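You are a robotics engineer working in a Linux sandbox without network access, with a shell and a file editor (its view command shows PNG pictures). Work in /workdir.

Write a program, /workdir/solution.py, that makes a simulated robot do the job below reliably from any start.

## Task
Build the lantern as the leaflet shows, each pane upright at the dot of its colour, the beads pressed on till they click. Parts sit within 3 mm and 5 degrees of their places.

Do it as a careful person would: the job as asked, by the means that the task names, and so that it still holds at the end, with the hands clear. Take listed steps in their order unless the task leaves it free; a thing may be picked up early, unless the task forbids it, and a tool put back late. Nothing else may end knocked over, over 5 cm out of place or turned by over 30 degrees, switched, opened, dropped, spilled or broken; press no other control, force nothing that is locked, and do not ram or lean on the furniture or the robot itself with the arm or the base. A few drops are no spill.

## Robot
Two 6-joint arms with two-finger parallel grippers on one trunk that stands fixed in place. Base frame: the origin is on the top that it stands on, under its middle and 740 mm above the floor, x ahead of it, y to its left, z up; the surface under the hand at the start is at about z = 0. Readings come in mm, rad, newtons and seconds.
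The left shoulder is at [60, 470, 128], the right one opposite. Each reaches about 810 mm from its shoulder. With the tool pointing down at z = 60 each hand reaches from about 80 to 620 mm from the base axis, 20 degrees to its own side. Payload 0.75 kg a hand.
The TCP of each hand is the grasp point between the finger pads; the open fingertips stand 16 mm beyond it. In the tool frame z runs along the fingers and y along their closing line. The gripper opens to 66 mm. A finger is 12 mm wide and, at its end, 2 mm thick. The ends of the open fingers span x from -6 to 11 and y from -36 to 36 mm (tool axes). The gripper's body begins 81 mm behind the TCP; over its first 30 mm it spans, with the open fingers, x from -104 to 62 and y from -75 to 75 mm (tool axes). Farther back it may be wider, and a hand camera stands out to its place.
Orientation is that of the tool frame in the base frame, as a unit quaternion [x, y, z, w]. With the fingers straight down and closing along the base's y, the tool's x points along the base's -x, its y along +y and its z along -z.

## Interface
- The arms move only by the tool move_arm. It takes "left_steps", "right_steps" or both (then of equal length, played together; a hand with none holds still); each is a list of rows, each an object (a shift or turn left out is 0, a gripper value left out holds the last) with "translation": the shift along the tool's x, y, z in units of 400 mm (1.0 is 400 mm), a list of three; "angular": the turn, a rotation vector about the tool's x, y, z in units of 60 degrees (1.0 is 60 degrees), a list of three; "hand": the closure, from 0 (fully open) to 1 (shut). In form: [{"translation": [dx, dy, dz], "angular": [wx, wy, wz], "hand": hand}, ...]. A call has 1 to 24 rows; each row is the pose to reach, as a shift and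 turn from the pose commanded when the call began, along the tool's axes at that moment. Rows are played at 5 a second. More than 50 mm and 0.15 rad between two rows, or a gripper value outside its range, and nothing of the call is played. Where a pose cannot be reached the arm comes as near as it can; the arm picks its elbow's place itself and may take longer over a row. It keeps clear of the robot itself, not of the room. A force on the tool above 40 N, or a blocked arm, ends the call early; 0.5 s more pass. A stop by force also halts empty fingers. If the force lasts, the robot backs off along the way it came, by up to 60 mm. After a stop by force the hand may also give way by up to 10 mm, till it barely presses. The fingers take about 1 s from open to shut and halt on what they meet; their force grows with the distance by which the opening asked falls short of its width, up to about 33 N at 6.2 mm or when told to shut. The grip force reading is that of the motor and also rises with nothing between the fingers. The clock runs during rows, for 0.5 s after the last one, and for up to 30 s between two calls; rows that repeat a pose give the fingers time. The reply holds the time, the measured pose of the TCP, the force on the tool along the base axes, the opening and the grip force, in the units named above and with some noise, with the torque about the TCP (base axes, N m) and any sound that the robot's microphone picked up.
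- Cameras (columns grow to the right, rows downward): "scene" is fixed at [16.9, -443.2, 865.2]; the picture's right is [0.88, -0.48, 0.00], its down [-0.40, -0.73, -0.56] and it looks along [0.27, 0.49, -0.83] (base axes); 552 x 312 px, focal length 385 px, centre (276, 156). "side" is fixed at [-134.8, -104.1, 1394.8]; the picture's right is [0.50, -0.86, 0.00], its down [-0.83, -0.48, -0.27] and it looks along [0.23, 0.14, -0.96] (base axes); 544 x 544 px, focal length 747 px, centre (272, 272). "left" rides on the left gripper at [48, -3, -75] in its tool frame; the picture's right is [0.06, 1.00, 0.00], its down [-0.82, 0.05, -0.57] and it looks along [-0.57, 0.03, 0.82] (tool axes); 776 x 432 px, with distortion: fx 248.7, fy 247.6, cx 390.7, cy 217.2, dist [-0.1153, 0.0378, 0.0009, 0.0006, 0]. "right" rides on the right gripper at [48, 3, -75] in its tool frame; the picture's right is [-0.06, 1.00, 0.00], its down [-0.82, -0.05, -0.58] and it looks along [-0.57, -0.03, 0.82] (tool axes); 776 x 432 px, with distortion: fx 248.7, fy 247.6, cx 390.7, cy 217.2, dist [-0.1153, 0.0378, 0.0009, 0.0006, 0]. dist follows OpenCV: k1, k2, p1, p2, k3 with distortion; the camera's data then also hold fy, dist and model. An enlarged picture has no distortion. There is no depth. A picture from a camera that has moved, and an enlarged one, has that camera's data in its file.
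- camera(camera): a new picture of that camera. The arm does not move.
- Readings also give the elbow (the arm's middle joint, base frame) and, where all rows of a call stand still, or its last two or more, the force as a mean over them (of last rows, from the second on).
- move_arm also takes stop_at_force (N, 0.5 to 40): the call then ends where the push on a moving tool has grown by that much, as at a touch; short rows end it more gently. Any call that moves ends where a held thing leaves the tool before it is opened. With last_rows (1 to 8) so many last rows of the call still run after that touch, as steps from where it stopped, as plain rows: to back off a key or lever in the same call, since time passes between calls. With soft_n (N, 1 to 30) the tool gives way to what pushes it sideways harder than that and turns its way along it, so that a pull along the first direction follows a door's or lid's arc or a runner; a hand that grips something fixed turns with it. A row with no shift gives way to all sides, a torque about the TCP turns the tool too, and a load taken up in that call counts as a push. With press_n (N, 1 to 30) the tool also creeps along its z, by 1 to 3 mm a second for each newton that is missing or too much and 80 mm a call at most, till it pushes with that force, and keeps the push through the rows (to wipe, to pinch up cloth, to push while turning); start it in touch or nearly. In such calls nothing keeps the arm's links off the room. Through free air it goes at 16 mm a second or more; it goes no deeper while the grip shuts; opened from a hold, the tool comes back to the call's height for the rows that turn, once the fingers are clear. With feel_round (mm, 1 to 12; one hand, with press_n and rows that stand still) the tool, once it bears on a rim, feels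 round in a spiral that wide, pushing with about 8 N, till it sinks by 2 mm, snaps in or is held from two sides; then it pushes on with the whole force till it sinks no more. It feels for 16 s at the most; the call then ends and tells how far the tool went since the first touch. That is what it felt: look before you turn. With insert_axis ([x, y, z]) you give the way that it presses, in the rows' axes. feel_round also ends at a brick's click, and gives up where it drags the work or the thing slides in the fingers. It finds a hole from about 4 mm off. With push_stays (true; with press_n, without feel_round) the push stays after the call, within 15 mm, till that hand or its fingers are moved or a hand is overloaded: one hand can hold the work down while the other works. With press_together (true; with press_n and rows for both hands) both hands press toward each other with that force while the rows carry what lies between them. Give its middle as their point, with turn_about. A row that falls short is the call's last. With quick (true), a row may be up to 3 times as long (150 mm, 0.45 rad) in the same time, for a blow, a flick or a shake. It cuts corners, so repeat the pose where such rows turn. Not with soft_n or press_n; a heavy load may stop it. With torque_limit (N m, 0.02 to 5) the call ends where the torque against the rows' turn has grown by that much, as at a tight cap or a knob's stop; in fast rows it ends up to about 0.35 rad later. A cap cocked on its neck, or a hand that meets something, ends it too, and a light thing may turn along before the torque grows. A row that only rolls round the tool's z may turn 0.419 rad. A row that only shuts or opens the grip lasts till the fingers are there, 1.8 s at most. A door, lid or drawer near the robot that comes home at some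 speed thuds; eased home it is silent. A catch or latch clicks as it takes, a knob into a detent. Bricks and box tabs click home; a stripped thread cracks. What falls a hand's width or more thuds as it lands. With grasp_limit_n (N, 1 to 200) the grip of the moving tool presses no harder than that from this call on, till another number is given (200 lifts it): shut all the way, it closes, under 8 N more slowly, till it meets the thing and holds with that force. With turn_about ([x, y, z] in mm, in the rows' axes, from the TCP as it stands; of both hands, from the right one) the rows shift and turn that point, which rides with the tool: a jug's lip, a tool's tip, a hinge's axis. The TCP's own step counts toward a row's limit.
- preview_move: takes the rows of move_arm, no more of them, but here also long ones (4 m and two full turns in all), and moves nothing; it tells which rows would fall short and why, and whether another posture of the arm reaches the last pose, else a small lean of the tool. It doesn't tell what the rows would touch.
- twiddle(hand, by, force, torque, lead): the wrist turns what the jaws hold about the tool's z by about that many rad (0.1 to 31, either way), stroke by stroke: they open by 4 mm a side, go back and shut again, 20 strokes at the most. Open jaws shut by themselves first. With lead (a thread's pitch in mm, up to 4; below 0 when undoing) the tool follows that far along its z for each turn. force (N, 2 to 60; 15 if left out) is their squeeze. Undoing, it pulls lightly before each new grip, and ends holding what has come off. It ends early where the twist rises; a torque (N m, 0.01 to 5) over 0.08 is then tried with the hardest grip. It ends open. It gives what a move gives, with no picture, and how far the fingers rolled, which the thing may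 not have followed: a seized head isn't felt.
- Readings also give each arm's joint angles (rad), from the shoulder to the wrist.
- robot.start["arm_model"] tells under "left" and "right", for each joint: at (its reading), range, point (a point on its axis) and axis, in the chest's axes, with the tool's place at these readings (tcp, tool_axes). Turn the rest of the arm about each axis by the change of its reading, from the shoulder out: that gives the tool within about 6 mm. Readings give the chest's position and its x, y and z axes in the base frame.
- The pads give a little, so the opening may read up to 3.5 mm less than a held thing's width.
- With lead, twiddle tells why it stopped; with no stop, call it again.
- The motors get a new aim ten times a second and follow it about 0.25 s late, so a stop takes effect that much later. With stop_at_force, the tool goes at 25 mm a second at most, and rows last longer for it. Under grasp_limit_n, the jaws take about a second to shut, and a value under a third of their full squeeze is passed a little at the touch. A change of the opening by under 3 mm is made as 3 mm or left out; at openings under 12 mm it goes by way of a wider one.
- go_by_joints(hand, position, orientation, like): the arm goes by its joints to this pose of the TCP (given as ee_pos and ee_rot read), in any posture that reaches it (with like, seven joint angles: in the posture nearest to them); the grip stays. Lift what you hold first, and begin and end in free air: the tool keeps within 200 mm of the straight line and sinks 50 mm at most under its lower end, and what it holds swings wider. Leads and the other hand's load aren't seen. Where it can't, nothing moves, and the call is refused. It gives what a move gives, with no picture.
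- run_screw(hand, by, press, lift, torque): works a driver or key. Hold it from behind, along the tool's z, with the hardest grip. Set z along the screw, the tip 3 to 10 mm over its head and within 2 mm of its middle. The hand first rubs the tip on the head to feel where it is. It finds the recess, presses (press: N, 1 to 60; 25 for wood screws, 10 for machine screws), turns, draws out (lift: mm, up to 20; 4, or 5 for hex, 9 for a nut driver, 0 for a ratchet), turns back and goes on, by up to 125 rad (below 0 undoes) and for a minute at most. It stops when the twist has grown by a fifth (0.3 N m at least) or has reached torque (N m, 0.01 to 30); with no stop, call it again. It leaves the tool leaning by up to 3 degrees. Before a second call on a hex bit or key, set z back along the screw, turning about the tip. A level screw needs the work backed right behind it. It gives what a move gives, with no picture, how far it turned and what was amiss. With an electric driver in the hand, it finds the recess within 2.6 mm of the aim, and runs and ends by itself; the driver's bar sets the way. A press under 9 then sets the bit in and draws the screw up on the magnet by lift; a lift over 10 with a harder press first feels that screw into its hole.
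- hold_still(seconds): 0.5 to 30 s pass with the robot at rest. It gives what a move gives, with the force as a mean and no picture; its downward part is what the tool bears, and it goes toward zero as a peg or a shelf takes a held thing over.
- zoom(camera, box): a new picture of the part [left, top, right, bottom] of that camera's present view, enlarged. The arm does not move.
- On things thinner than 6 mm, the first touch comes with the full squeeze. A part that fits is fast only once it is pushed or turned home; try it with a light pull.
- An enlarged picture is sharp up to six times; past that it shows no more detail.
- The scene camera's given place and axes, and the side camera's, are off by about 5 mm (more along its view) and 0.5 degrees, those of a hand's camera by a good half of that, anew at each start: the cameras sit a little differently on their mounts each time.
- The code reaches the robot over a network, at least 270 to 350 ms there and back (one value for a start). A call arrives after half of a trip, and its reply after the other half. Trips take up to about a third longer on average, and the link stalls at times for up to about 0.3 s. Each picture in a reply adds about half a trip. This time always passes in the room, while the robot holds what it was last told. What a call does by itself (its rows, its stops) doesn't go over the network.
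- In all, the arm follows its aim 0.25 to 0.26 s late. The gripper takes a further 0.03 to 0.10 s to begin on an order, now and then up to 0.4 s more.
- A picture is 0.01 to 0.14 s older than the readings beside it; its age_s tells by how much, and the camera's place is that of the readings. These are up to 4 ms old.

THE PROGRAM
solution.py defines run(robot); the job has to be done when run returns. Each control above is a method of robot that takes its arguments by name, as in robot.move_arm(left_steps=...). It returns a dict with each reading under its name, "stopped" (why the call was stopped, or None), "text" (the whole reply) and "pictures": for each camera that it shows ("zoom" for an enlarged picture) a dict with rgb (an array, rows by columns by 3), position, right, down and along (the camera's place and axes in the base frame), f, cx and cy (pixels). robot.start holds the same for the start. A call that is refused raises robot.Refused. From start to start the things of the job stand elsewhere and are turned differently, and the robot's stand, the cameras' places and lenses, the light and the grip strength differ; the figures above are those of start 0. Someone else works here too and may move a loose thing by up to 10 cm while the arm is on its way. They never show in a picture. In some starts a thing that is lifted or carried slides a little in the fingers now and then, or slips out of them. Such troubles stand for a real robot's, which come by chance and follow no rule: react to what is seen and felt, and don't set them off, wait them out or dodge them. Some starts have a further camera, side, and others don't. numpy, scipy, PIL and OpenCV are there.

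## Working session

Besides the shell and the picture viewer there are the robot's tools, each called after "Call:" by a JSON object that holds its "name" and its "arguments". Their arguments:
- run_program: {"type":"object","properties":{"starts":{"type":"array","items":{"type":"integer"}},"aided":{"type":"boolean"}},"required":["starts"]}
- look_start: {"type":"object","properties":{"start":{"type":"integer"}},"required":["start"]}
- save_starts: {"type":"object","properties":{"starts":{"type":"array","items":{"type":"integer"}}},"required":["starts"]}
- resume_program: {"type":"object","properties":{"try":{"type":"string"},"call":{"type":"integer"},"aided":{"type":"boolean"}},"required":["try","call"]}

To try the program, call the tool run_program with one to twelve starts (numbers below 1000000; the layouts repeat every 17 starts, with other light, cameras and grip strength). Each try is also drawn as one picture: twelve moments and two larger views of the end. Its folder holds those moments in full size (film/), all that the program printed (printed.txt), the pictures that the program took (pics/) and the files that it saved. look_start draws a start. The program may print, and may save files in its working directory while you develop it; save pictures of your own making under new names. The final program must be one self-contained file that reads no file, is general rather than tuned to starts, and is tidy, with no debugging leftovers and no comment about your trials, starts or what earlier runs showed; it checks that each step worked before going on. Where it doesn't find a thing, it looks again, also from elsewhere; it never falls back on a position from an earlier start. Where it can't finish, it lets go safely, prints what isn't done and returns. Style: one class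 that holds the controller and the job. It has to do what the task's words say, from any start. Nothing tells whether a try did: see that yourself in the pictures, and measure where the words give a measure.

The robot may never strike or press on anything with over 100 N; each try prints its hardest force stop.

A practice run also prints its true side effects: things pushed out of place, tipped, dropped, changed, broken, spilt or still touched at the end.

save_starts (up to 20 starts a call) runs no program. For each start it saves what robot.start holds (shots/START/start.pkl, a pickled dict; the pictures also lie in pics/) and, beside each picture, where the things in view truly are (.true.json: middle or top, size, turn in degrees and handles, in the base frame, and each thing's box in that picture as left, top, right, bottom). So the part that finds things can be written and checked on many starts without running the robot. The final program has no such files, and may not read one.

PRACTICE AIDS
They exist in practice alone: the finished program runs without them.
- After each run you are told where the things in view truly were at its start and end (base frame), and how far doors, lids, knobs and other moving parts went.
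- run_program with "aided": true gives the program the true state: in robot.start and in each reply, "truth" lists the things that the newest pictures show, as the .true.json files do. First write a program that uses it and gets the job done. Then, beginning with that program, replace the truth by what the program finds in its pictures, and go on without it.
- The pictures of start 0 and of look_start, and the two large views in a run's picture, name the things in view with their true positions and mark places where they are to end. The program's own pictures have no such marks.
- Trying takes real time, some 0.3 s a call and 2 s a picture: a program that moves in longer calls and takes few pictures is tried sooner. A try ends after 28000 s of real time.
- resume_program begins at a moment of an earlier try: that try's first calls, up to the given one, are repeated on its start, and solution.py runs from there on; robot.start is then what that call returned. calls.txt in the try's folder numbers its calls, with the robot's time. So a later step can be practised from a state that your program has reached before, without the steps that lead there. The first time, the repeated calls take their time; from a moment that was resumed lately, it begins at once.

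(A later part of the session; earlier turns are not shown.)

```bash
cd /workdir && cat src/a_head.py src/b_shapes.py
```

```text
"""Builds the lantern of the leaflet with two arms.

Lengths are in mm and angles in rad. Poses are 4 x 4 matrices in a frame that lies on the table
and nearly matches the robot's base frame. A thing's own frame is at the middle of its foot.
"""
import functools
import itertools
from types import SimpleNamespace

import cv2
import numpy as np
from scipy.ndimage import gaussian_filter1d
from scipy.optimize import least_squares
from scipy.sparse.csgraph import dijkstra
from scipy.spatial import cKDTree
from scipy.spatial.transform import Rotation

HANDS = ("left", "right")
OTHER = {"left": "right", "right": "left"}
X, Y, Z = 0, 1, 2
DEG = np.pi / 180
QUARTER = np.pi / 2
CORNERS = ((1, 1), (-1, 1), (-1, -1), (1, -1))


# ---------------------------------------------------------------- poses

def shift(x=0.0, y=0.0, z=0.0):
    """The pose (or poses, for arrays) of a plain shift."""
    by = np.stack(np.broadcast_arrays(x, y, z), axis=-1)
    pose = np.tile(np.eye(4), by.shape[:-1] + (1, 1))
    pose[..., :3, 3] = by
    return pose


def turn(axis, angle):
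    """The pose (or poses, for an array) of a turn about X, Y or Z."""
    pose = np.tile(np.eye(4), np.shape(angle) + (1, 1))
    i, j = (axis + 1) % 3, (axis + 2) % 3
    pose[..., i, i] = pose[..., j, j] = np.cos(angle)
    pose[..., j, i] = np.sin(angle)
    pose[..., i, j] = -np.sin(angle)
    return pose


def frame(axes, origin):
    """The pose with these three axes, made square, at this origin."""
    pose = shift(*origin)
    pose[:3, :3] = Rotation.from_matrix(np.transpose(axes)).as_matrix()
    return pose


def twist(six):
    """The pose of a shift and a rotation vector."""
    pose = shift(*six[:3])
    pose[:3, :3] = Rotation.from_rotvec(six[3:]).as_matrix()
    return pose


def untwist(pose):
    return np.r_[pose[:3, 3], Rotation.from_matrix(pose[:3, :3]).as_rotvec()]


def inv(pose):
    return np.linalg.inv(pose)


def apply(pose, points):
    """Points carried by a pose, or by each of several poses."""
    moved = np.atleast_2d(points) @ np.swapaxes(pose[..., :3, :3], -1, -2) + pose[..., None, :3, 3]
    return moved[..., 0, :] if np.ndim(points) == 1 else moved


def unit(vectors):
    return vectors / (np.linalg.norm(vectors, axis=-1, keepdims=True) + 1e-12)


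def wrap(angle):
    return (angle + np.pi) % (2 * np.pi) - np.pi


# ---------------------------------------------------------------- arms
# An arm's six angles: bearing, rise of the upper arm, bend of the elbow, roll of the forearm,
# pitch of the wrist and roll of the tool. The elbow is kept up and the wrist pitched down.

def arm_frames(arm, angles):
    """The frames of the upper arm, the forearm and the tool."""
    a = np.moveaxis(np.asarray(angles, float), -1, 0)
    upper = arm.root @ turn(Z, a[0]) @ turn(Y, -a[1])
    fore = upper @ shift(arm.links[0]) @ turn(Y, -a[2])
    wrist = fore @ shift(arm.links[1]) @ turn(X, a[3]) @ turn(Y, a[4]) @ turn(X, a[5])
    return upper, fore, wrist @ shift(arm.links[2]) @ turn(Y, QUARTER)


def tool_pose(arm, angles):
    return arm_frames(arm, angles)[2]


def arm_angles(arm, poses):
    """The angles that give these tool poses; NaN where they are too far away."""
    first, second, third = arm.links
    wrist = inv(arm.root) @ poses @ turn(Y, -QUARTER) @ shift(-third)
    x, y, z = np.moveaxis(wrist[..., :3, 3], -1, 0)
    with np.errstate(invalid="ignore"):
        bend = -np.arccos((x * x + y * y + z * z - first ** 2 - second ** 2) / (2 * first * second))
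    bearing = np.arctan2(y, x)
    rise = np.arctan2(z, np.hypot(x, y)) - np.arctan2(second * np.sin(bend), first + second * np.cos(bend))
    rest = turn(Y, rise + bend) @ turn(Z, -bearing) @ wrist
    return np.stack([bearing, rise, bend, np.arctan2(rest[..., 1, 0], -rest[..., 2, 0]),
                     np.arccos(np.clip(rest[..., 0, 0], -1, 1)),
                     np.arctan2(rest[..., 0, 1], rest[..., 0, 2])], axis=-1)


def nominal_arm(start, hand):
    """Shoulder, link lengths and ranges from the robot's own model."""
    model = start["arm_model"][hand]
    chest = frame(start["chest axes"], start["chest position"])
    joints = [0, 1, 3, 4, 5, 6]
    shoulder, elbow, wrist, tcp = apply(chest, np.array([model["point"][i] for i in (1, 3, 5)] + [model["tcp"]]))
    arm = SimpleNamespace(root=shift(*shoulder),
                          links=np.linalg.norm([elbow - shoulder, wrist - elbow, tcp - wrist], axis=1))
    angles = arm_angles(arm, chest @ frame(model["tool_axes"], model["tcp"]))
    back = inv(tool_pose(arm, angles))
    axes = np.array([untwist(tool_pose(arm, angles + 0.1 * step) @ back)[3:] for step in np.eye(6)])
    signs = np.sign(np.sum(axes * (np.array(model["axis"])[joints] @ chest[:3, :3].T), axis=1))
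    spans = np.array(model["range"])[joints] - np.array(model["at"])[joints, None]
    arm.low, arm.high = np.sort(angles[:, None] + signs[:, None] * spans, axis=1).T
    return arm
from a_head import *
#<<<

# ---------------------------------------------------------------- shapes

PITCH = 42.0        # from the base's middle to a row of rods
DECK = 20.0         # top of the base plate
POST_TOP = 110.0
ROOF_TOP = 116.0
ROD_TIP = 124.0
DOT_OUT = 52.5      # from the base's middle to a dot
SLOTS = (-75.0, -25.0, 25.0, 75.0)
PANE_COLOURS = ("green", "blue", "red", "yellow")

# Hue and its play in degrees, then the ranges of saturation and of brightness (the table's is 1).
COLOURS = {
    "white": (45, 32, 0.045, 0.24, 0.95, 99.0),
    "paper": (45, 45, 0.025, 0.15, 0.85, 99.0),
    "cream": (44, 12, 0.10, 0.29, 0.45, 99.0),
    "wood": (33, 6, 0.30, 0.68, 0.36, 99.0),
    "brown": (22, 9, 0.22, 0.66, 0.12, 1.00),
    "orange": (19, 9, 0.56, 9.0, 0.45, 99.0),
    "teal": (172, 16, 0.35, 9.0, 0.20, 99.0),
    "green": (118, 38, 0.20, 9.0, 0.20, 99.0),
    "blue": (222, 28, 0.22, 9.0, 0.20, 99.0),
    "red": (3, 17, 0.40, 9.0, 0.35, 99.0),
    "yellow": (42, 9, 0.56, 9.0, 0.40, 99.0),
    "robot": (0, 360, 1e-6, 0.32, 0.001, 0.32),
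    "table": (0, 360, 1e-6, 0.14, 0.30, 2.20),
}


def circle(radius, z, at=(0, 0), count=32):
    angles = np.arange(count) * 2 * np.pi / count
    return np.c_[at[0] + radius * np.cos(angles), at[1] + radius * np.sin(angles), np.full(count, z)]


def oblong(half_x, half_y, z, at=(0, 0), corner=0.0):
    if not corner:
        return np.array([(at[0] + i * half_x, at[1] + j * half_y, z) for i, j in CORNERS], float)
    arcs = circle(corner, z, at, 12)[np.arange(4)[:, None] * 3 + np.arange(4) - 12]
    return np.vstack(arcs + oblong(half_x - corner, half_y - corner, 0)[:, None])


def box(half_x, half_y, bottom, top, at=(0, 0)):
    return np.array([(at[0] - half_x, at[1] - half_y, bottom), (at[0] + half_x, at[1] + half_y, top)], float)


def edges(start, end, face, other_face, outward, sharp):
    """Rows of: both ends, the normals of both faces, the way out of the colour, and whether the
    edge shows even where it is no outline."""
    parts = np.broadcast_arrays(start, end, face, other_face, outward)
    return np.c_[np.concatenate(parts, axis=-1).reshape(-1, 15), np.full(parts[0].size // 3, sharp)]


def loft(rings, sharp_rings=(), sharp_sides=False, place=np.eye(4)):
    """The edges of a convex body through rings that are stacked along z."""
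    rings = apply(place, np.array(rings))
    ahead = np.roll(rings, -1, axis=1)
    sides = unit(np.cross(ahead[1:] - rings[:-1], rings[1:] - ahead[:-1]))
    cap = np.broadcast_to(place[:3, 2], sides[:1].shape)
    faces = np.concatenate([-cap, sides, cap])
    behind = np.roll(sides, 1, axis=1)
    return np.vstack([edges(rings[:-1], rings[1:], sides, behind, sides + behind, sharp_sides)]
                     + [edges(rings[i], ahead[i], faces[i], faces[i + 1], faces[i] + faces[i + 1], i in sharp_rings)
                        for i in range(len(rings))])


def mark(ring, face=(0, 0, 1), filled=False):
    """A closed line on a face; filled, it is the outline of a patch of colour."""
    ahead = np.roll(ring, -1, axis=0)
    return edges(ring, ahead, face, face, unit(np.cross(ahead - ring, face)) * filled, True)


def slab(half_x, half_y, height, bevel):
    """A plate with rounded edges."""
    angles = np.linspace(0, QUARTER, 4)
    rims = [(bevel * (1 - np.cos(a)), bevel * (1 - np.sin(a))) for a in angles[::-1]]
    rims += [(bevel * (1 - np.cos(a)), height - bevel * (1 - np.sin(a))) for a in angles]
    return loft([oblong(half_x - inset, half_y - inset, z, corner=bevel - inset + 0.1) for inset, z in rims])


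def skin(boxes, spacing):
    """Points over the surfaces of boxes."""
    points = []
    for low, high in boxes:
        counts = np.ceil((high - low) / spacing).astype(int) + 1
        grid = np.array(list(itertools.product(*map(np.linspace, low, high, counts))))
        points.append(grid[np.any((grid == low) | (grid == high), axis=1)])
    return np.vstack(points)


def shape(lines, boxes, signs=(), symmetry=4, spacing=8.0):
    """lines: pairs of a colour and its edges. signs: what shows the thing from afar, as a weight,
    a colour and the points where that colour is (or, with a weight below 0, is not)."""
    return SimpleNamespace(edges=np.vstack([part for _, part in lines]),
                           colours=np.concatenate([[colour] * len(part) for colour, part in lines]),
                           boxes=np.array(boxes), cloud=skin(boxes, spacing), signs=signs, symmetry=symmetry)


@functools.cache
def base_shape():
    lines, boxes = [("white", slab(62, 62, DECK, 3.0))], [box(62, 62, 0, DECK), box(22, 22, DECK, DECK + 4.6)]
    for at in np.array(CORNERS) * PITCH:
        lines += [("wood", loft([oblong(4, 4, DECK, at), oblong(4, 4, 112, at), oblong(2.7, 2.7, 116, at)], (0,), True)),
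                  ("wood", loft([circle(r, z, at, 16) for r, z in ((2.7, 116), (3, 121), (3, 123), (2, ROD_TIP))]))]
        boxes.append(box(4, 4, DECK, ROD_TIP, at))
    dots = circle(DOT_OUT, DECK, count=4)
    lines += [("dot", mark(circle(6, DECK, at, 24), filled=True)) for at in dots]
    signs = [(1.0, "white", oblong(56, 56, DECK, corner=12)), (-1.0, "white", oblong(80, 80, 10, corner=20)),
             (1.0, "dot", dots), (-1.0, "dot", circle(32, DECK, count=8)),
             (1.0, "wood", np.vstack([oblong(PITCH, PITCH, z) for z in (45, 100)]))]
    return shape(lines, boxes, signs)


@functools.cache
def post_shape():
    lines = [loft([oblong(12, 12, 0), oblong(12, 12, 90)], (0, 1), True)]
    for z, face in ((0, -1), (90, 1)):
        lines.append(mark(oblong(4.3, 4.3, z), (0, 0, face)))
        lines += [mark(apply(side, oblong(2.5, 2, z, (9.5, 0))), (0, 0, face))[:3] for side in turn(Z, np.arange(4) * QUARTER)]
    for side in turn(Z, np.arange(4) * QUARTER):
        lines.append(mark(apply(side, np.array([(12, 2, 0), (12, 2, 90), (12, -2, 90), (12, -2, 0)])), side[:3, 0])[::2])
    signs = [(1.0, "brown", np.vstack([circle(5, z, count=4) for z in (10, 45, 80)])),
             (-0.7, "brown", np.vstack([circle(32, z, count=8) for z in (10, 80)])), (0.3, "table", circle(36, 0, count=8))]
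    return shape([("brown", np.vstack(lines))], [box(12, 12, 0, 90)], signs)


@functools.cache
def roof_shape():
    holes = [mark(oblong(4.4, 4.4, 6, at)[::-1], filled=True) for at in np.array(CORNERS) * PITCH]
    lines = [("teal", np.vstack([loft([oblong(59, 59, 0), oblong(59, 59, 6)], (0, 1), True),
                                 loft([oblong(17, 17, 6), oblong(17, 17, 30)], (0,), True)] + holes)),
             ("white", loft([oblong(17, 17, 30), oblong(1, 1, 42)], (0,), True))]
    signs = [(1.0, "teal", oblong(52, 52, 6, corner=10)), (-1.0, "teal", oblong(74, 74, 6, corner=20))]
    return shape(lines, [box(59, 59, 0, 6), box(17, 17, 6, 33), box(8, 8, 33, 42)], signs)


@functools.cache
def light_shape():
    lines = [("cream", loft([circle(19, 0), circle(19, 15), circle(18, 16)])),
             ("wood", loft([circle(r, z, count=16) for r, z in ((3, 16), (4.8, 23), (0.6, 36))]))]
    signs = [(1.0, "cream", circle(12, 13, count=8)), (-1.0, "cream", circle(34, 8, count=12)),
             (0.3, "wood", circle(1, 25, count=1)), (0.5, "table", circle(36, 0, count=8))]
    return shape(lines, [box(19, 19, 0, 16), box(4.8, 4.8, 16, 36)], signs, symmetry=24)


@functools.cache
def bead_shape():
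    lines = [("orange", loft([circle(r, z) for r, z in ((6.6, 0), (9, 4.2), (9, 14), (7, 18))], (3,)))]
    signs = [(1.0, "orange", circle(3, 9, count=4)), (-1.0, "orange", circle(20, 9, count=12)),
             (0.4, "table", circle(22, 0, count=8))]
    return shape(lines, [box(9, 9, 0, 18)], signs, symmetry=24, spacing=6.0)


@functools.cache
def pane_shape(colour):
    faces = [oblong(34.5, 44.5, z, corner=3.0) for z in (-1.5, 1.5)]
    lines = [(colour, loft(faces, (0, 1), place=shift(z=44.5) @ turn(X, QUARTER)))]
    return shape(lines, [box(34.5, 1.5, 0, 89)], symmetry=2, spacing=6.0)


@functools.cache
def block_shape():
    between = np.array([(x, y, 18) for x in (-86, -50, 0, 50, 86) for y in (-30, 0, 30)])
    tops = np.array([(x, y, 80) for x in SLOTS for y in (-24, 24)])
    signs = [(1.0, "wood", between), (-1.0, "wood", oblong(110, 58, 10, corner=20)), (1.0, "dot", tops)]
    return shape([("wood", slab(92, 40, 22, 2.0))], [box(92, 40, 0, 22)], signs, symmetry=2)


@functools.cache
def leaflet_shape():
    """A sheet that leans back on its stand, with its frame at the middle of its lower edge."""
    lean = np.array([0, 140, 262]) / 297
    sheet = lambda across, up: np.array([(x, 0, 0) + s * lean for x in across for s in up])
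    rim = sheet((210, -210), (0, 297))[[0, 1, 3, 2]]
    signs = [(1.0, "paper", sheet((-195, -100, 0, 100, 195), (12, 150, 285))),
             (-1.0, "paper", np.vstack([sheet((-235, 235), (12, 150, 285)), sheet((-150, 0, 150), (-25, 322))])),
             (0.3, "table", sheet((-180, -90, 0, 90, 180), (0,)) - (0, 30, 0))]
    steps = [box(210, 97 - 14 * i, 0, 53 * (i + 1), (0, 97 + 14 * i)) for i in range(5)]
    form = shape([("paper", mark(rim, np.cross((1, 0, 0), lean), filled=True))], steps, signs, symmetry=1, spacing=500)
    form.cloud = np.vstack([sheet(np.linspace(-210, 210, 22), np.linspace(0, 297, 16)), skin(steps[-1:], 40)])
    return form


SHAPES = {"base": base_shape, "post": post_shape, "roof": roof_shape, "light": light_shape, "bead": bead_shape,
          "block": block_shape, "leaflet": leaflet_shape}
```

```bash
cd /workdir && cat src/c_vision.py src/d_calib.py
```

```text
from b_shapes import *
#<<<

# ---------------------------------------------------------------- pictures

def camera_pose(picture):
    return frame([picture["right"], picture["down"], picture["along"]], picture["position"])


def make_view(picture, pose, balance):
    """A picture with its camera's pose and the colour that the table has in it."""
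    return SimpleNamespace(rgb=picture["rgb"], balance=np.float32(balance), focal=picture["f"], pose=pose,
                           centre=np.array([picture["cx"], picture["cy"]]), maps={}, tools={}, robot=[])


def table_grey(picture):
    """The colour of the bare table, which is most of what lies between the arms."""
    view = make_view(picture, camera_pose(picture), 1)
    pixels = project(view, np.array(list(itertools.product(range(0, 450, 10), range(-450, 450, 10), [0]))))
    colours = sample(view.rgb, pixels[None, inside(view, pixels)])[0]
    top, low = colours.max(axis=1), colours.min(axis=1)
    return np.median(colours[(top > 60) & (top - low < 0.25 * top)], axis=0)


def colour_map(view, colour, level=0):
    """How much each pixel looks like this colour, from 0 to 255, in a picture halved level times."""
    if (colour, level) in view.maps:
        return view.maps[colour, level]
    if level:
        likeness = cv2.pyrDown(colour_map(view, colour, level - 1))
    elif colour == "dot":
        likeness = np.max([colour_map(view, name) for name in PANE_COLOURS], axis=0)
    else:
        middle, play = COLOURS[colour][:2]
        pale, vivid, dark, bright = np.log(np.float32(COLOURS[colour][2:]))
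        hue, *others = cv2.split(cv2.cvtColor(cv2.GaussianBlur(view.rgb / view.balance, (0, 0), 0.8), cv2.COLOR_RGB2HSV))
        saturation, value = np.log(others[0] + 0.003), np.log(others[1] + 0.003)
        margins = [(play - np.abs(np.abs(np.abs(hue - middle) - 180) - 180)) / 6,
                   np.minimum(saturation - pale, vivid - saturation) / 0.35,
                   np.minimum(value - dark, bright - value) / 0.45]
        likeness = (255 * np.clip(0.5 + np.minimum.reduce(margins), 0, 1)).astype(np.uint8)
    view.maps[colour, level] = likeness
    return likeness


def project(view, points):
    local = apply(inv(view.pose), points)
    return view.centre + view.focal * local[..., :2] / np.maximum(local[..., 2:], 1.0)


def inside(view, pixels, rim=4):
    return np.all((pixels > rim) & (pixels < np.array(view.rgb.shape[1::-1]) - rim), axis=-1)


def sample(image, pixels):
    """An image's values at a two-dimensional array of pixel places."""
    places = (pixels - 0.5).astype(np.float32)
    return np.float32(cv2.remap(image, places, None, cv2.INTER_LINEAR, borderMode=cv2.BORDER_REPLICATE))


def hidden(points, eye, pose, boxes, own=False):
    """Which points these boxes hide from the eye. A box doesn't hide its own skin."""
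    back = inv(pose)
    start = apply(back, points)[:, None]
    way = apply(back, eye) - start + 1e-9
    cuts = (boxes[:, 0] + 0.3 - start) / way, (boxes[:, 1] - 0.3 - start) / way
    hit = np.maximum(np.minimum(*cuts).max(axis=2), 0) < np.minimum(np.maximum(*cuts).min(axis=2), 1)
    if own:
        hit &= ~np.all((start > boxes[:, 0] - 0.3) & (start < boxes[:, 1] + 0.3), axis=2)
    return hit.any(axis=1)


def pose_of(thing, tools=None):
    """Where a thing is. It stands on the table, rides on another thing or is in a hand."""
    if thing.parent is None:
        return thing.local
    return (tools[thing.parent] if thing.parent in HANDS else pose_of(thing.parent, tools)) @ thing.local


def outline(view, thing, scene, most=300):
    """Points along those edges of a thing that the view should show."""
    pose, eye, rows = pose_of(thing, view.tools), view.pose[:3, 3], thing.shape.edges
    sight = apply(inv(pose), eye) - rows[:, :3]
    front, other = np.sum(sight * rows[:, 6:9], axis=1) > 0, np.sum(sight * rows[:, 9:12], axis=1) > 0
    index = np.flatnonzero(np.where(rows[:, 15] > 0, front | other, front ^ other))
    ends = project(view, apply(pose, rows[index, :6].reshape(-1, 2, 3)))
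    lengths = np.minimum(np.linalg.norm(ends[:, 1] - ends[:, 0], axis=1), 1200) / 3 + 1e-9
    places = np.interp(np.arange(0.5, lengths.sum()), np.r_[0, np.cumsum(lengths)], np.arange(len(index) + 1))
    index, part = index[places.astype(int)], places[:, None] % 1
    points = apply(pose, rows[index, :3] * (1 - part) + rows[index, 3:6] * part)
    keep = np.flatnonzero(inside(view, project(view, points)))
    keep = keep[::len(keep) // (2 * most) + 1]
    keep = keep[~hidden(points[keep], eye, pose, thing.shape.boxes, own=True)]
    for solid in view.robot + [(pose_of(t, view.tools), t.shape.boxes) for t in scene if t is not thing]:
        keep = keep[~hidden(points[keep], eye, *solid)]
    keep = keep[::len(keep) // most + 1]
    index, points = index[keep], points[keep]
    pixels = project(view, points)
    along = unit(project(view, points + 0.1 * unit(rows[index, 3:6] - rows[index, :3]) @ pose[:3, :3].T) - pixels)
    normals = along[:, ::-1] * (-1, 1)
    outward = np.sum(normals * (project(view, points + 0.1 * rows[index, 12:15] @ pose[:3, :3].T) - pixels), axis=1)
    painted = np.all(rows[index, 6:9] == rows[index, 9:12], axis=1)
    return SimpleNamespace(view=view, thing=thing, points=points, pixels=pixels,
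                           normals=normals * np.where(outward < 0, -1, 1)[:, None], colours=thing.shape.colours[index],
                           outer=((front ^ other)[index] | painted) & np.any(rows[index, 12:15] != 0, axis=1))


def colour_step(line, moves, level, reach):
    """How much of their colour lies inside and outside the points of an outline, for each of
    several ways to move them. The picture is halved level times."""
    sides = np.zeros((2,) + moves.shape[:2])
    for colour in np.unique(line.colours):
        image, rows = colour_map(line.view, colour, level), line.colours == colour
        pixels = (line.pixels[rows] + moves[:, rows] - 0.5) / 2 ** level + 0.5
        sides[:, :, rows] = [sample(image, pixels + side * reach * line.normals[rows]) for side in (-1, 1)]
    return sides / 255


def edge_candidates(line, reach, count=3):
    """The offsets in pixels of the clearest edges across each point, and how well each would do."""
    steps = np.arange(-reach - 3, reach + 3.1, 0.5)
    across = line.pixels[:, None] + steps[:, None] * line.normals[:, None]
    along = line.normals[:, None, ::-1] * (-1, 1)
    profile = np.mean([sample(line.view.rgb, across + side * along) for side in (-1.5, 0, 1.5)], axis=0)
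    profile /= line.view.balance
    slope = np.linalg.norm(gaussian_filter1d(profile, 1.4, axis=1, order=1), axis=2)
    slope /= profile.mean(axis=2) + 0.4
    middle = slope[:, 1:-1]
    peaks = middle * ((middle > slope[:, :-2]) & (middle >= slope[:, 2:]) & (np.abs(steps[1:-1]) <= reach))
    best = np.argsort(-peaks, axis=1)[:, :count]
    before, peak, after = (np.take_along_axis(slope, best + i, axis=1) for i in range(3))
    offsets = steps[best + 1] + 0.25 * np.clip((before - after) / np.minimum(before - 2 * peak + after, -1e-9), -1, 1)
    within = colour_step(line, offsets.T[..., None] * line.normals, 0, 2.5)[0].T
    return offsets, np.clip(np.take_along_axis(peaks, best, axis=1) / 0.025 - 0.2, 0, 1) * (0.25 + 0.75 * within)


# ---------------------------------------------------------------- fitting
# An unknown is a thing or a view whose pose may be off by a play: six standard deviations, of
# shifts and turns in the axes of whatever carries it.

def pivot(unknown, view):
    """The frame in which an unknown's play is meant."""
    if hasattr(unknown, "rgb"):
        return unknown.pose
    carrier = pose_of(unknown, view.tools) @ inv(unknown.local)
    return carrier if unknown.parent in HANDS else carrier @ shift(*unknown.local[:3, 3])


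def nudge(unknown, six):
    if hasattr(unknown, "rgb"):
        unknown.pose = unknown.pose @ twist(six)
    else:
        about = np.eye(4) if unknown.parent in HANDS else shift(*unknown.local[:3, 3])
        unknown.local = about @ twist(six) @ inv(about) @ unknown.local


def rides_on(thing, carrier):
    return thing is carrier or (thing.parent not in (None,) + HANDS and rides_on(thing.parent, carrier))


def pixel_slopes(line, unknowns):
    """How the pixels of an outline move with each unknown, per unit of its play."""
    slopes = np.zeros((len(line.points), 2, len(unknowns), 6))
    for i, (unknown, play) in enumerate(unknowns):
        if unknown is line.view or rides_on(line.thing, unknown):
            about = pivot(unknown, line.view)
            axes = about[:3, :3].T[:, None] * (-1 if unknown is line.view else 1)
            turned = np.cross(axes, line.points - about[:3, 3])
            moves = np.concatenate([np.broadcast_to(axes, turned.shape), turned]) * np.reshape(play, (6, 1, 1))
            slopes[:, :, i] = np.moveaxis(project(line.view, line.points + 1e-3 * moves) - line.pixels, 0, -1) * 1e3
    return slopes.reshape(len(line.points), 2, 6 * len(unknowns))


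def outlines(views, unknowns, scene, most):
    things = [t for t in scene if any(rides_on(t, unknown) for unknown, _ in unknowns)]
    lines = [outline(view, thing, scene, most) for view in views for thing in things]
    return [line for line in lines if line.outer.sum() > 3]


def seek(views, unknown, play, scene, thing=None):
    """Moves one unknown, within its play, to where the outlines best part the colours. Returns
    how well they then do, from 0 to 1."""
    lines = outlines(views, [(thing or unknown, play)], scene, 120)
    if not lines:
        return 0.0
    slopes = [pixel_slopes(line, [(unknown, play)]) for line in lines]
    across = np.vstack([np.einsum("np,npk->nk", line.normals, s) for line, s in zip(lines, slopes)])
    spread, ways = np.linalg.eigh(across.T @ across / len(across))
    spread = np.sqrt(np.maximum(spread, 1e-9))
    rng = np.random.default_rng(0)
    tries = np.vstack([np.zeros(6), rng.normal(0, 1.3, (900, 6))])
    top = int(np.clip(np.log2(spread[-1] / 3), 1, 4))
    for level in [top] + list(range(top, 0, -1)) + [1]:
        gain = sum(np.subtract(*colour_step(line, np.moveaxis(s @ tries.T, -1, 0), level, 1.2)) @ line.outer
                   for line, s in zip(lines, slopes)) / sum(line.outer.sum() for line in lines)
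        order = np.argsort(0.003 * np.sum(tries ** 2, axis=1) - gain)
        best = tries[order[:12]]
        jitter = rng.normal(size=(300, 6)) * np.minimum(0.5, 0.6 * 2 ** level / spread) * rng.uniform(0.2, 1, (300, 1))
        tries = np.vstack([best, best[np.arange(300) % 12] + jitter @ ways.T])
    nudge(unknown, best[0] * play)
    return float(gain[order[0]])


def refine(views, unknowns, scene, reaches=(6, 3, 2)):
    """Fits the unknowns to the edges in the views. Returns, for each thing seen, the share of its
    outline that was found and the number of points looked at."""
    total, shares = np.zeros(6 * len(unknowns)), {}
    things = [(unknown, play) for unknown, play in unknowns if not hasattr(unknown, "rgb")]
    for reach in reaches:
        lines = outlines(views, things, scene, 300)
        if not lines:
            return {}
        slopes = np.vstack([np.einsum("np,npk->nk", line.normals, pixel_slopes(line, unknowns)) for line in lines])
        offsets, merits = map(np.vstack, zip(*(edge_candidates(line, reach) for line in lines)))
        step, rows = np.zeros_like(total), np.arange(len(slopes))
        for scale in np.geomspace(reach, max(0.6, reach / 4), 6):
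            weights = merits * np.exp(-0.5 * ((offsets - (slopes @ step)[:, None]) / scale) ** 2)
            choice = weights.argmax(axis=1)
            weighted = slopes.T * weights[rows, choice] / max(1.0, scale) ** 2
            step = np.linalg.solve(weighted @ slopes + np.eye(len(step)), weighted @ offsets[rows, choice] - total)
        total += step
        for (unknown, play), six in zip(unknowns, step.reshape(-1, 6)):
            nudge(unknown, six * play)
    found = (merits * (np.abs(offsets - (slopes @ step)[:, None]) < 1.2)).max(axis=1) > 0.35
    for line, hits in zip(lines, np.split(found, np.cumsum([len(line.points) for line in lines]))):
        shares.setdefault(id(line.thing), []).extend(hits[line.outer])
    return {key: (np.mean(hits), len(hits)) for key, hits in shares.items()}


# ---------------------------------------------------------------- finding things on the table

CELL = 4.0
GRID_FROM, GRID_SIZE = np.array([-260.0, -760.0]), (270, 380)


def evidence(views, colour, z, known):
    """A map of the plane at height z: how much the views agree on this colour there."""
    if (colour, z) not in known:
        total = weight = 0
        for view in views:
            rays = inv(view.pose)[:3] @ [[CELL, 0, GRID_FROM[0]], [0, CELL, GRID_FROM[1]], [0, 0, z], [0, 0, 1]]
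            lens = np.array([[view.focal, 0, view.centre[0] - 0.5], [0, view.focal, view.centre[1] - 0.5], [0, 0, 1]])
            ahead = rays[2, 0] * np.arange(GRID_SIZE[0]) + rays[2, 1] * np.arange(GRID_SIZE[1])[:, None] + rays[2, 2] > 50
            found, free = (cv2.warpPerspective(image, lens @ rays, GRID_SIZE, flags=cv2.INTER_LINEAR | cv2.WARP_INVERSE_MAP) / 255
                           for image in (colour_map(view, colour), 255 - colour_map(view, "robot")))
            total, weight = total + found * ahead, weight + np.maximum(found, free) * ahead
        known[colour, z] = (total / (weight + 0.2 + 0.08 * len(views))).astype(np.float32)
    return known[colour, z]


def likely_places(views, form, known, scene):
    """Poses for a shape on the table, the likeliest first, that leave room for what is in the
    scene by the time that each is asked for."""
    turns = turn(Z, np.arange(0, 360 / form.symmetry, 15 if form.symmetry > 1 else 10) * DEG)
    scores = np.zeros((len(turns),) + GRID_SIZE[::-1], np.float32)
    for score, turned in zip(scores, turns):
        for weight, colour, points in form.signs:
            for x, y, z in apply(turned, points):
                moved = np.array([[1, 0, -x / CELL], [0, 1, -y / CELL]])
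                score += weight / len(points) * cv2.warpAffine(evidence(views, colour, round(z), known), moved, GRID_SIZE)
    best, radius = scores.max(axis=0), np.abs(form.boxes[0, :, :2]).min()
    while True:
        for thing in scene:
            if thing.parent is None:
                foot = cv2.convexHull(np.int32((apply(thing.local, thing.shape.cloud)[:, :2] - GRID_FROM) / CELL + 0.5))
                cv2.fillConvexPoly(best, foot, -9)
                cv2.polylines(best, [foot], True, -9, int(1.2 * radius / CELL) + 1)
        row, column = np.unravel_index(best.argmax(), best.shape)
        cv2.circle(best, (int(column), int(row)), int(max(20, 0.8 * np.abs(form.boxes[0, :, :2]).max()) / CELL), -9, -1)
        yield shift(*GRID_FROM + CELL * np.array([column, row])) @ turns[scores[:, row, column].argmax()]
from c_vision import *
#<<<

# ---------------------------------------------------------------- calibration
# An arm's errors: six angle offsets, a twist of its foot and a twist of its camera's mount.

ERROR_PLAY = np.array([0.02, 0.015, 0.015, 0.05, 0.05, 0.05] + [5.0] * 3 + [0.012] * 3 + [4.0] * 3 + [0.006] * 3)


def corrected_arm(nominal, errors):
    return SimpleNamespace(root=nominal.root @ twist(errors[6:12]), links=nominal.links, offsets=errors[:6],
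                           low=nominal.low + errors[:6], high=nominal.high + errors[:6],
                           camera=nominal.camera @ twist(errors[12:]))


def solve_errors(nominal, sightings, base_pose):
    """The errors of both arms and the base's pose that best explain how the base was seen. A
    sighting is a hand, its angles as read and the base's pose in its camera. Also returns by how
    many mm each sighting is missed."""
    marks = np.vstack([oblong(60, 60, DECK), oblong(PITCH, PITCH, ROD_TIP)])
    hands = np.array([hand for hand, _, _ in sightings])
    angles = np.array([read for _, read, _ in sightings])
    seen = apply(np.array([pose for _, _, pose in sightings]), marks)

    def unpack(x):
        errors = {hand: six * ERROR_PLAY for hand, six in zip(HANDS, x[3:].reshape(2, -1))}
        return errors, base_pose @ shift(*x[:2] * 50) @ turn(Z, x[2] * 0.3)

    def misses(x):
        errors, base = unpack(x)
        expected = np.zeros_like(seen)
        for hand in HANDS:
            arm, rows = corrected_arm(nominal[hand], errors[hand]), hands == hand
            expected[rows] = apply(inv(tool_pose(arm, angles[rows] + arm.offsets) @ arm.camera) @ base, marks)
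        return (expected - seen) * (1, 1, 0.4)

    x = np.zeros(3 + 2 * len(ERROR_PLAY))
    for loss, scale in (("linear", 1.0), ("cauchy", 3.0)):
        x = least_squares(lambda v: np.r_[misses(v).ravel() / 0.25, v], x, loss=loss, f_scale=scale, max_nfev=25).x
    return *unpack(x), np.sqrt(np.mean(np.sum(misses(x) ** 2, axis=2), axis=1))
```

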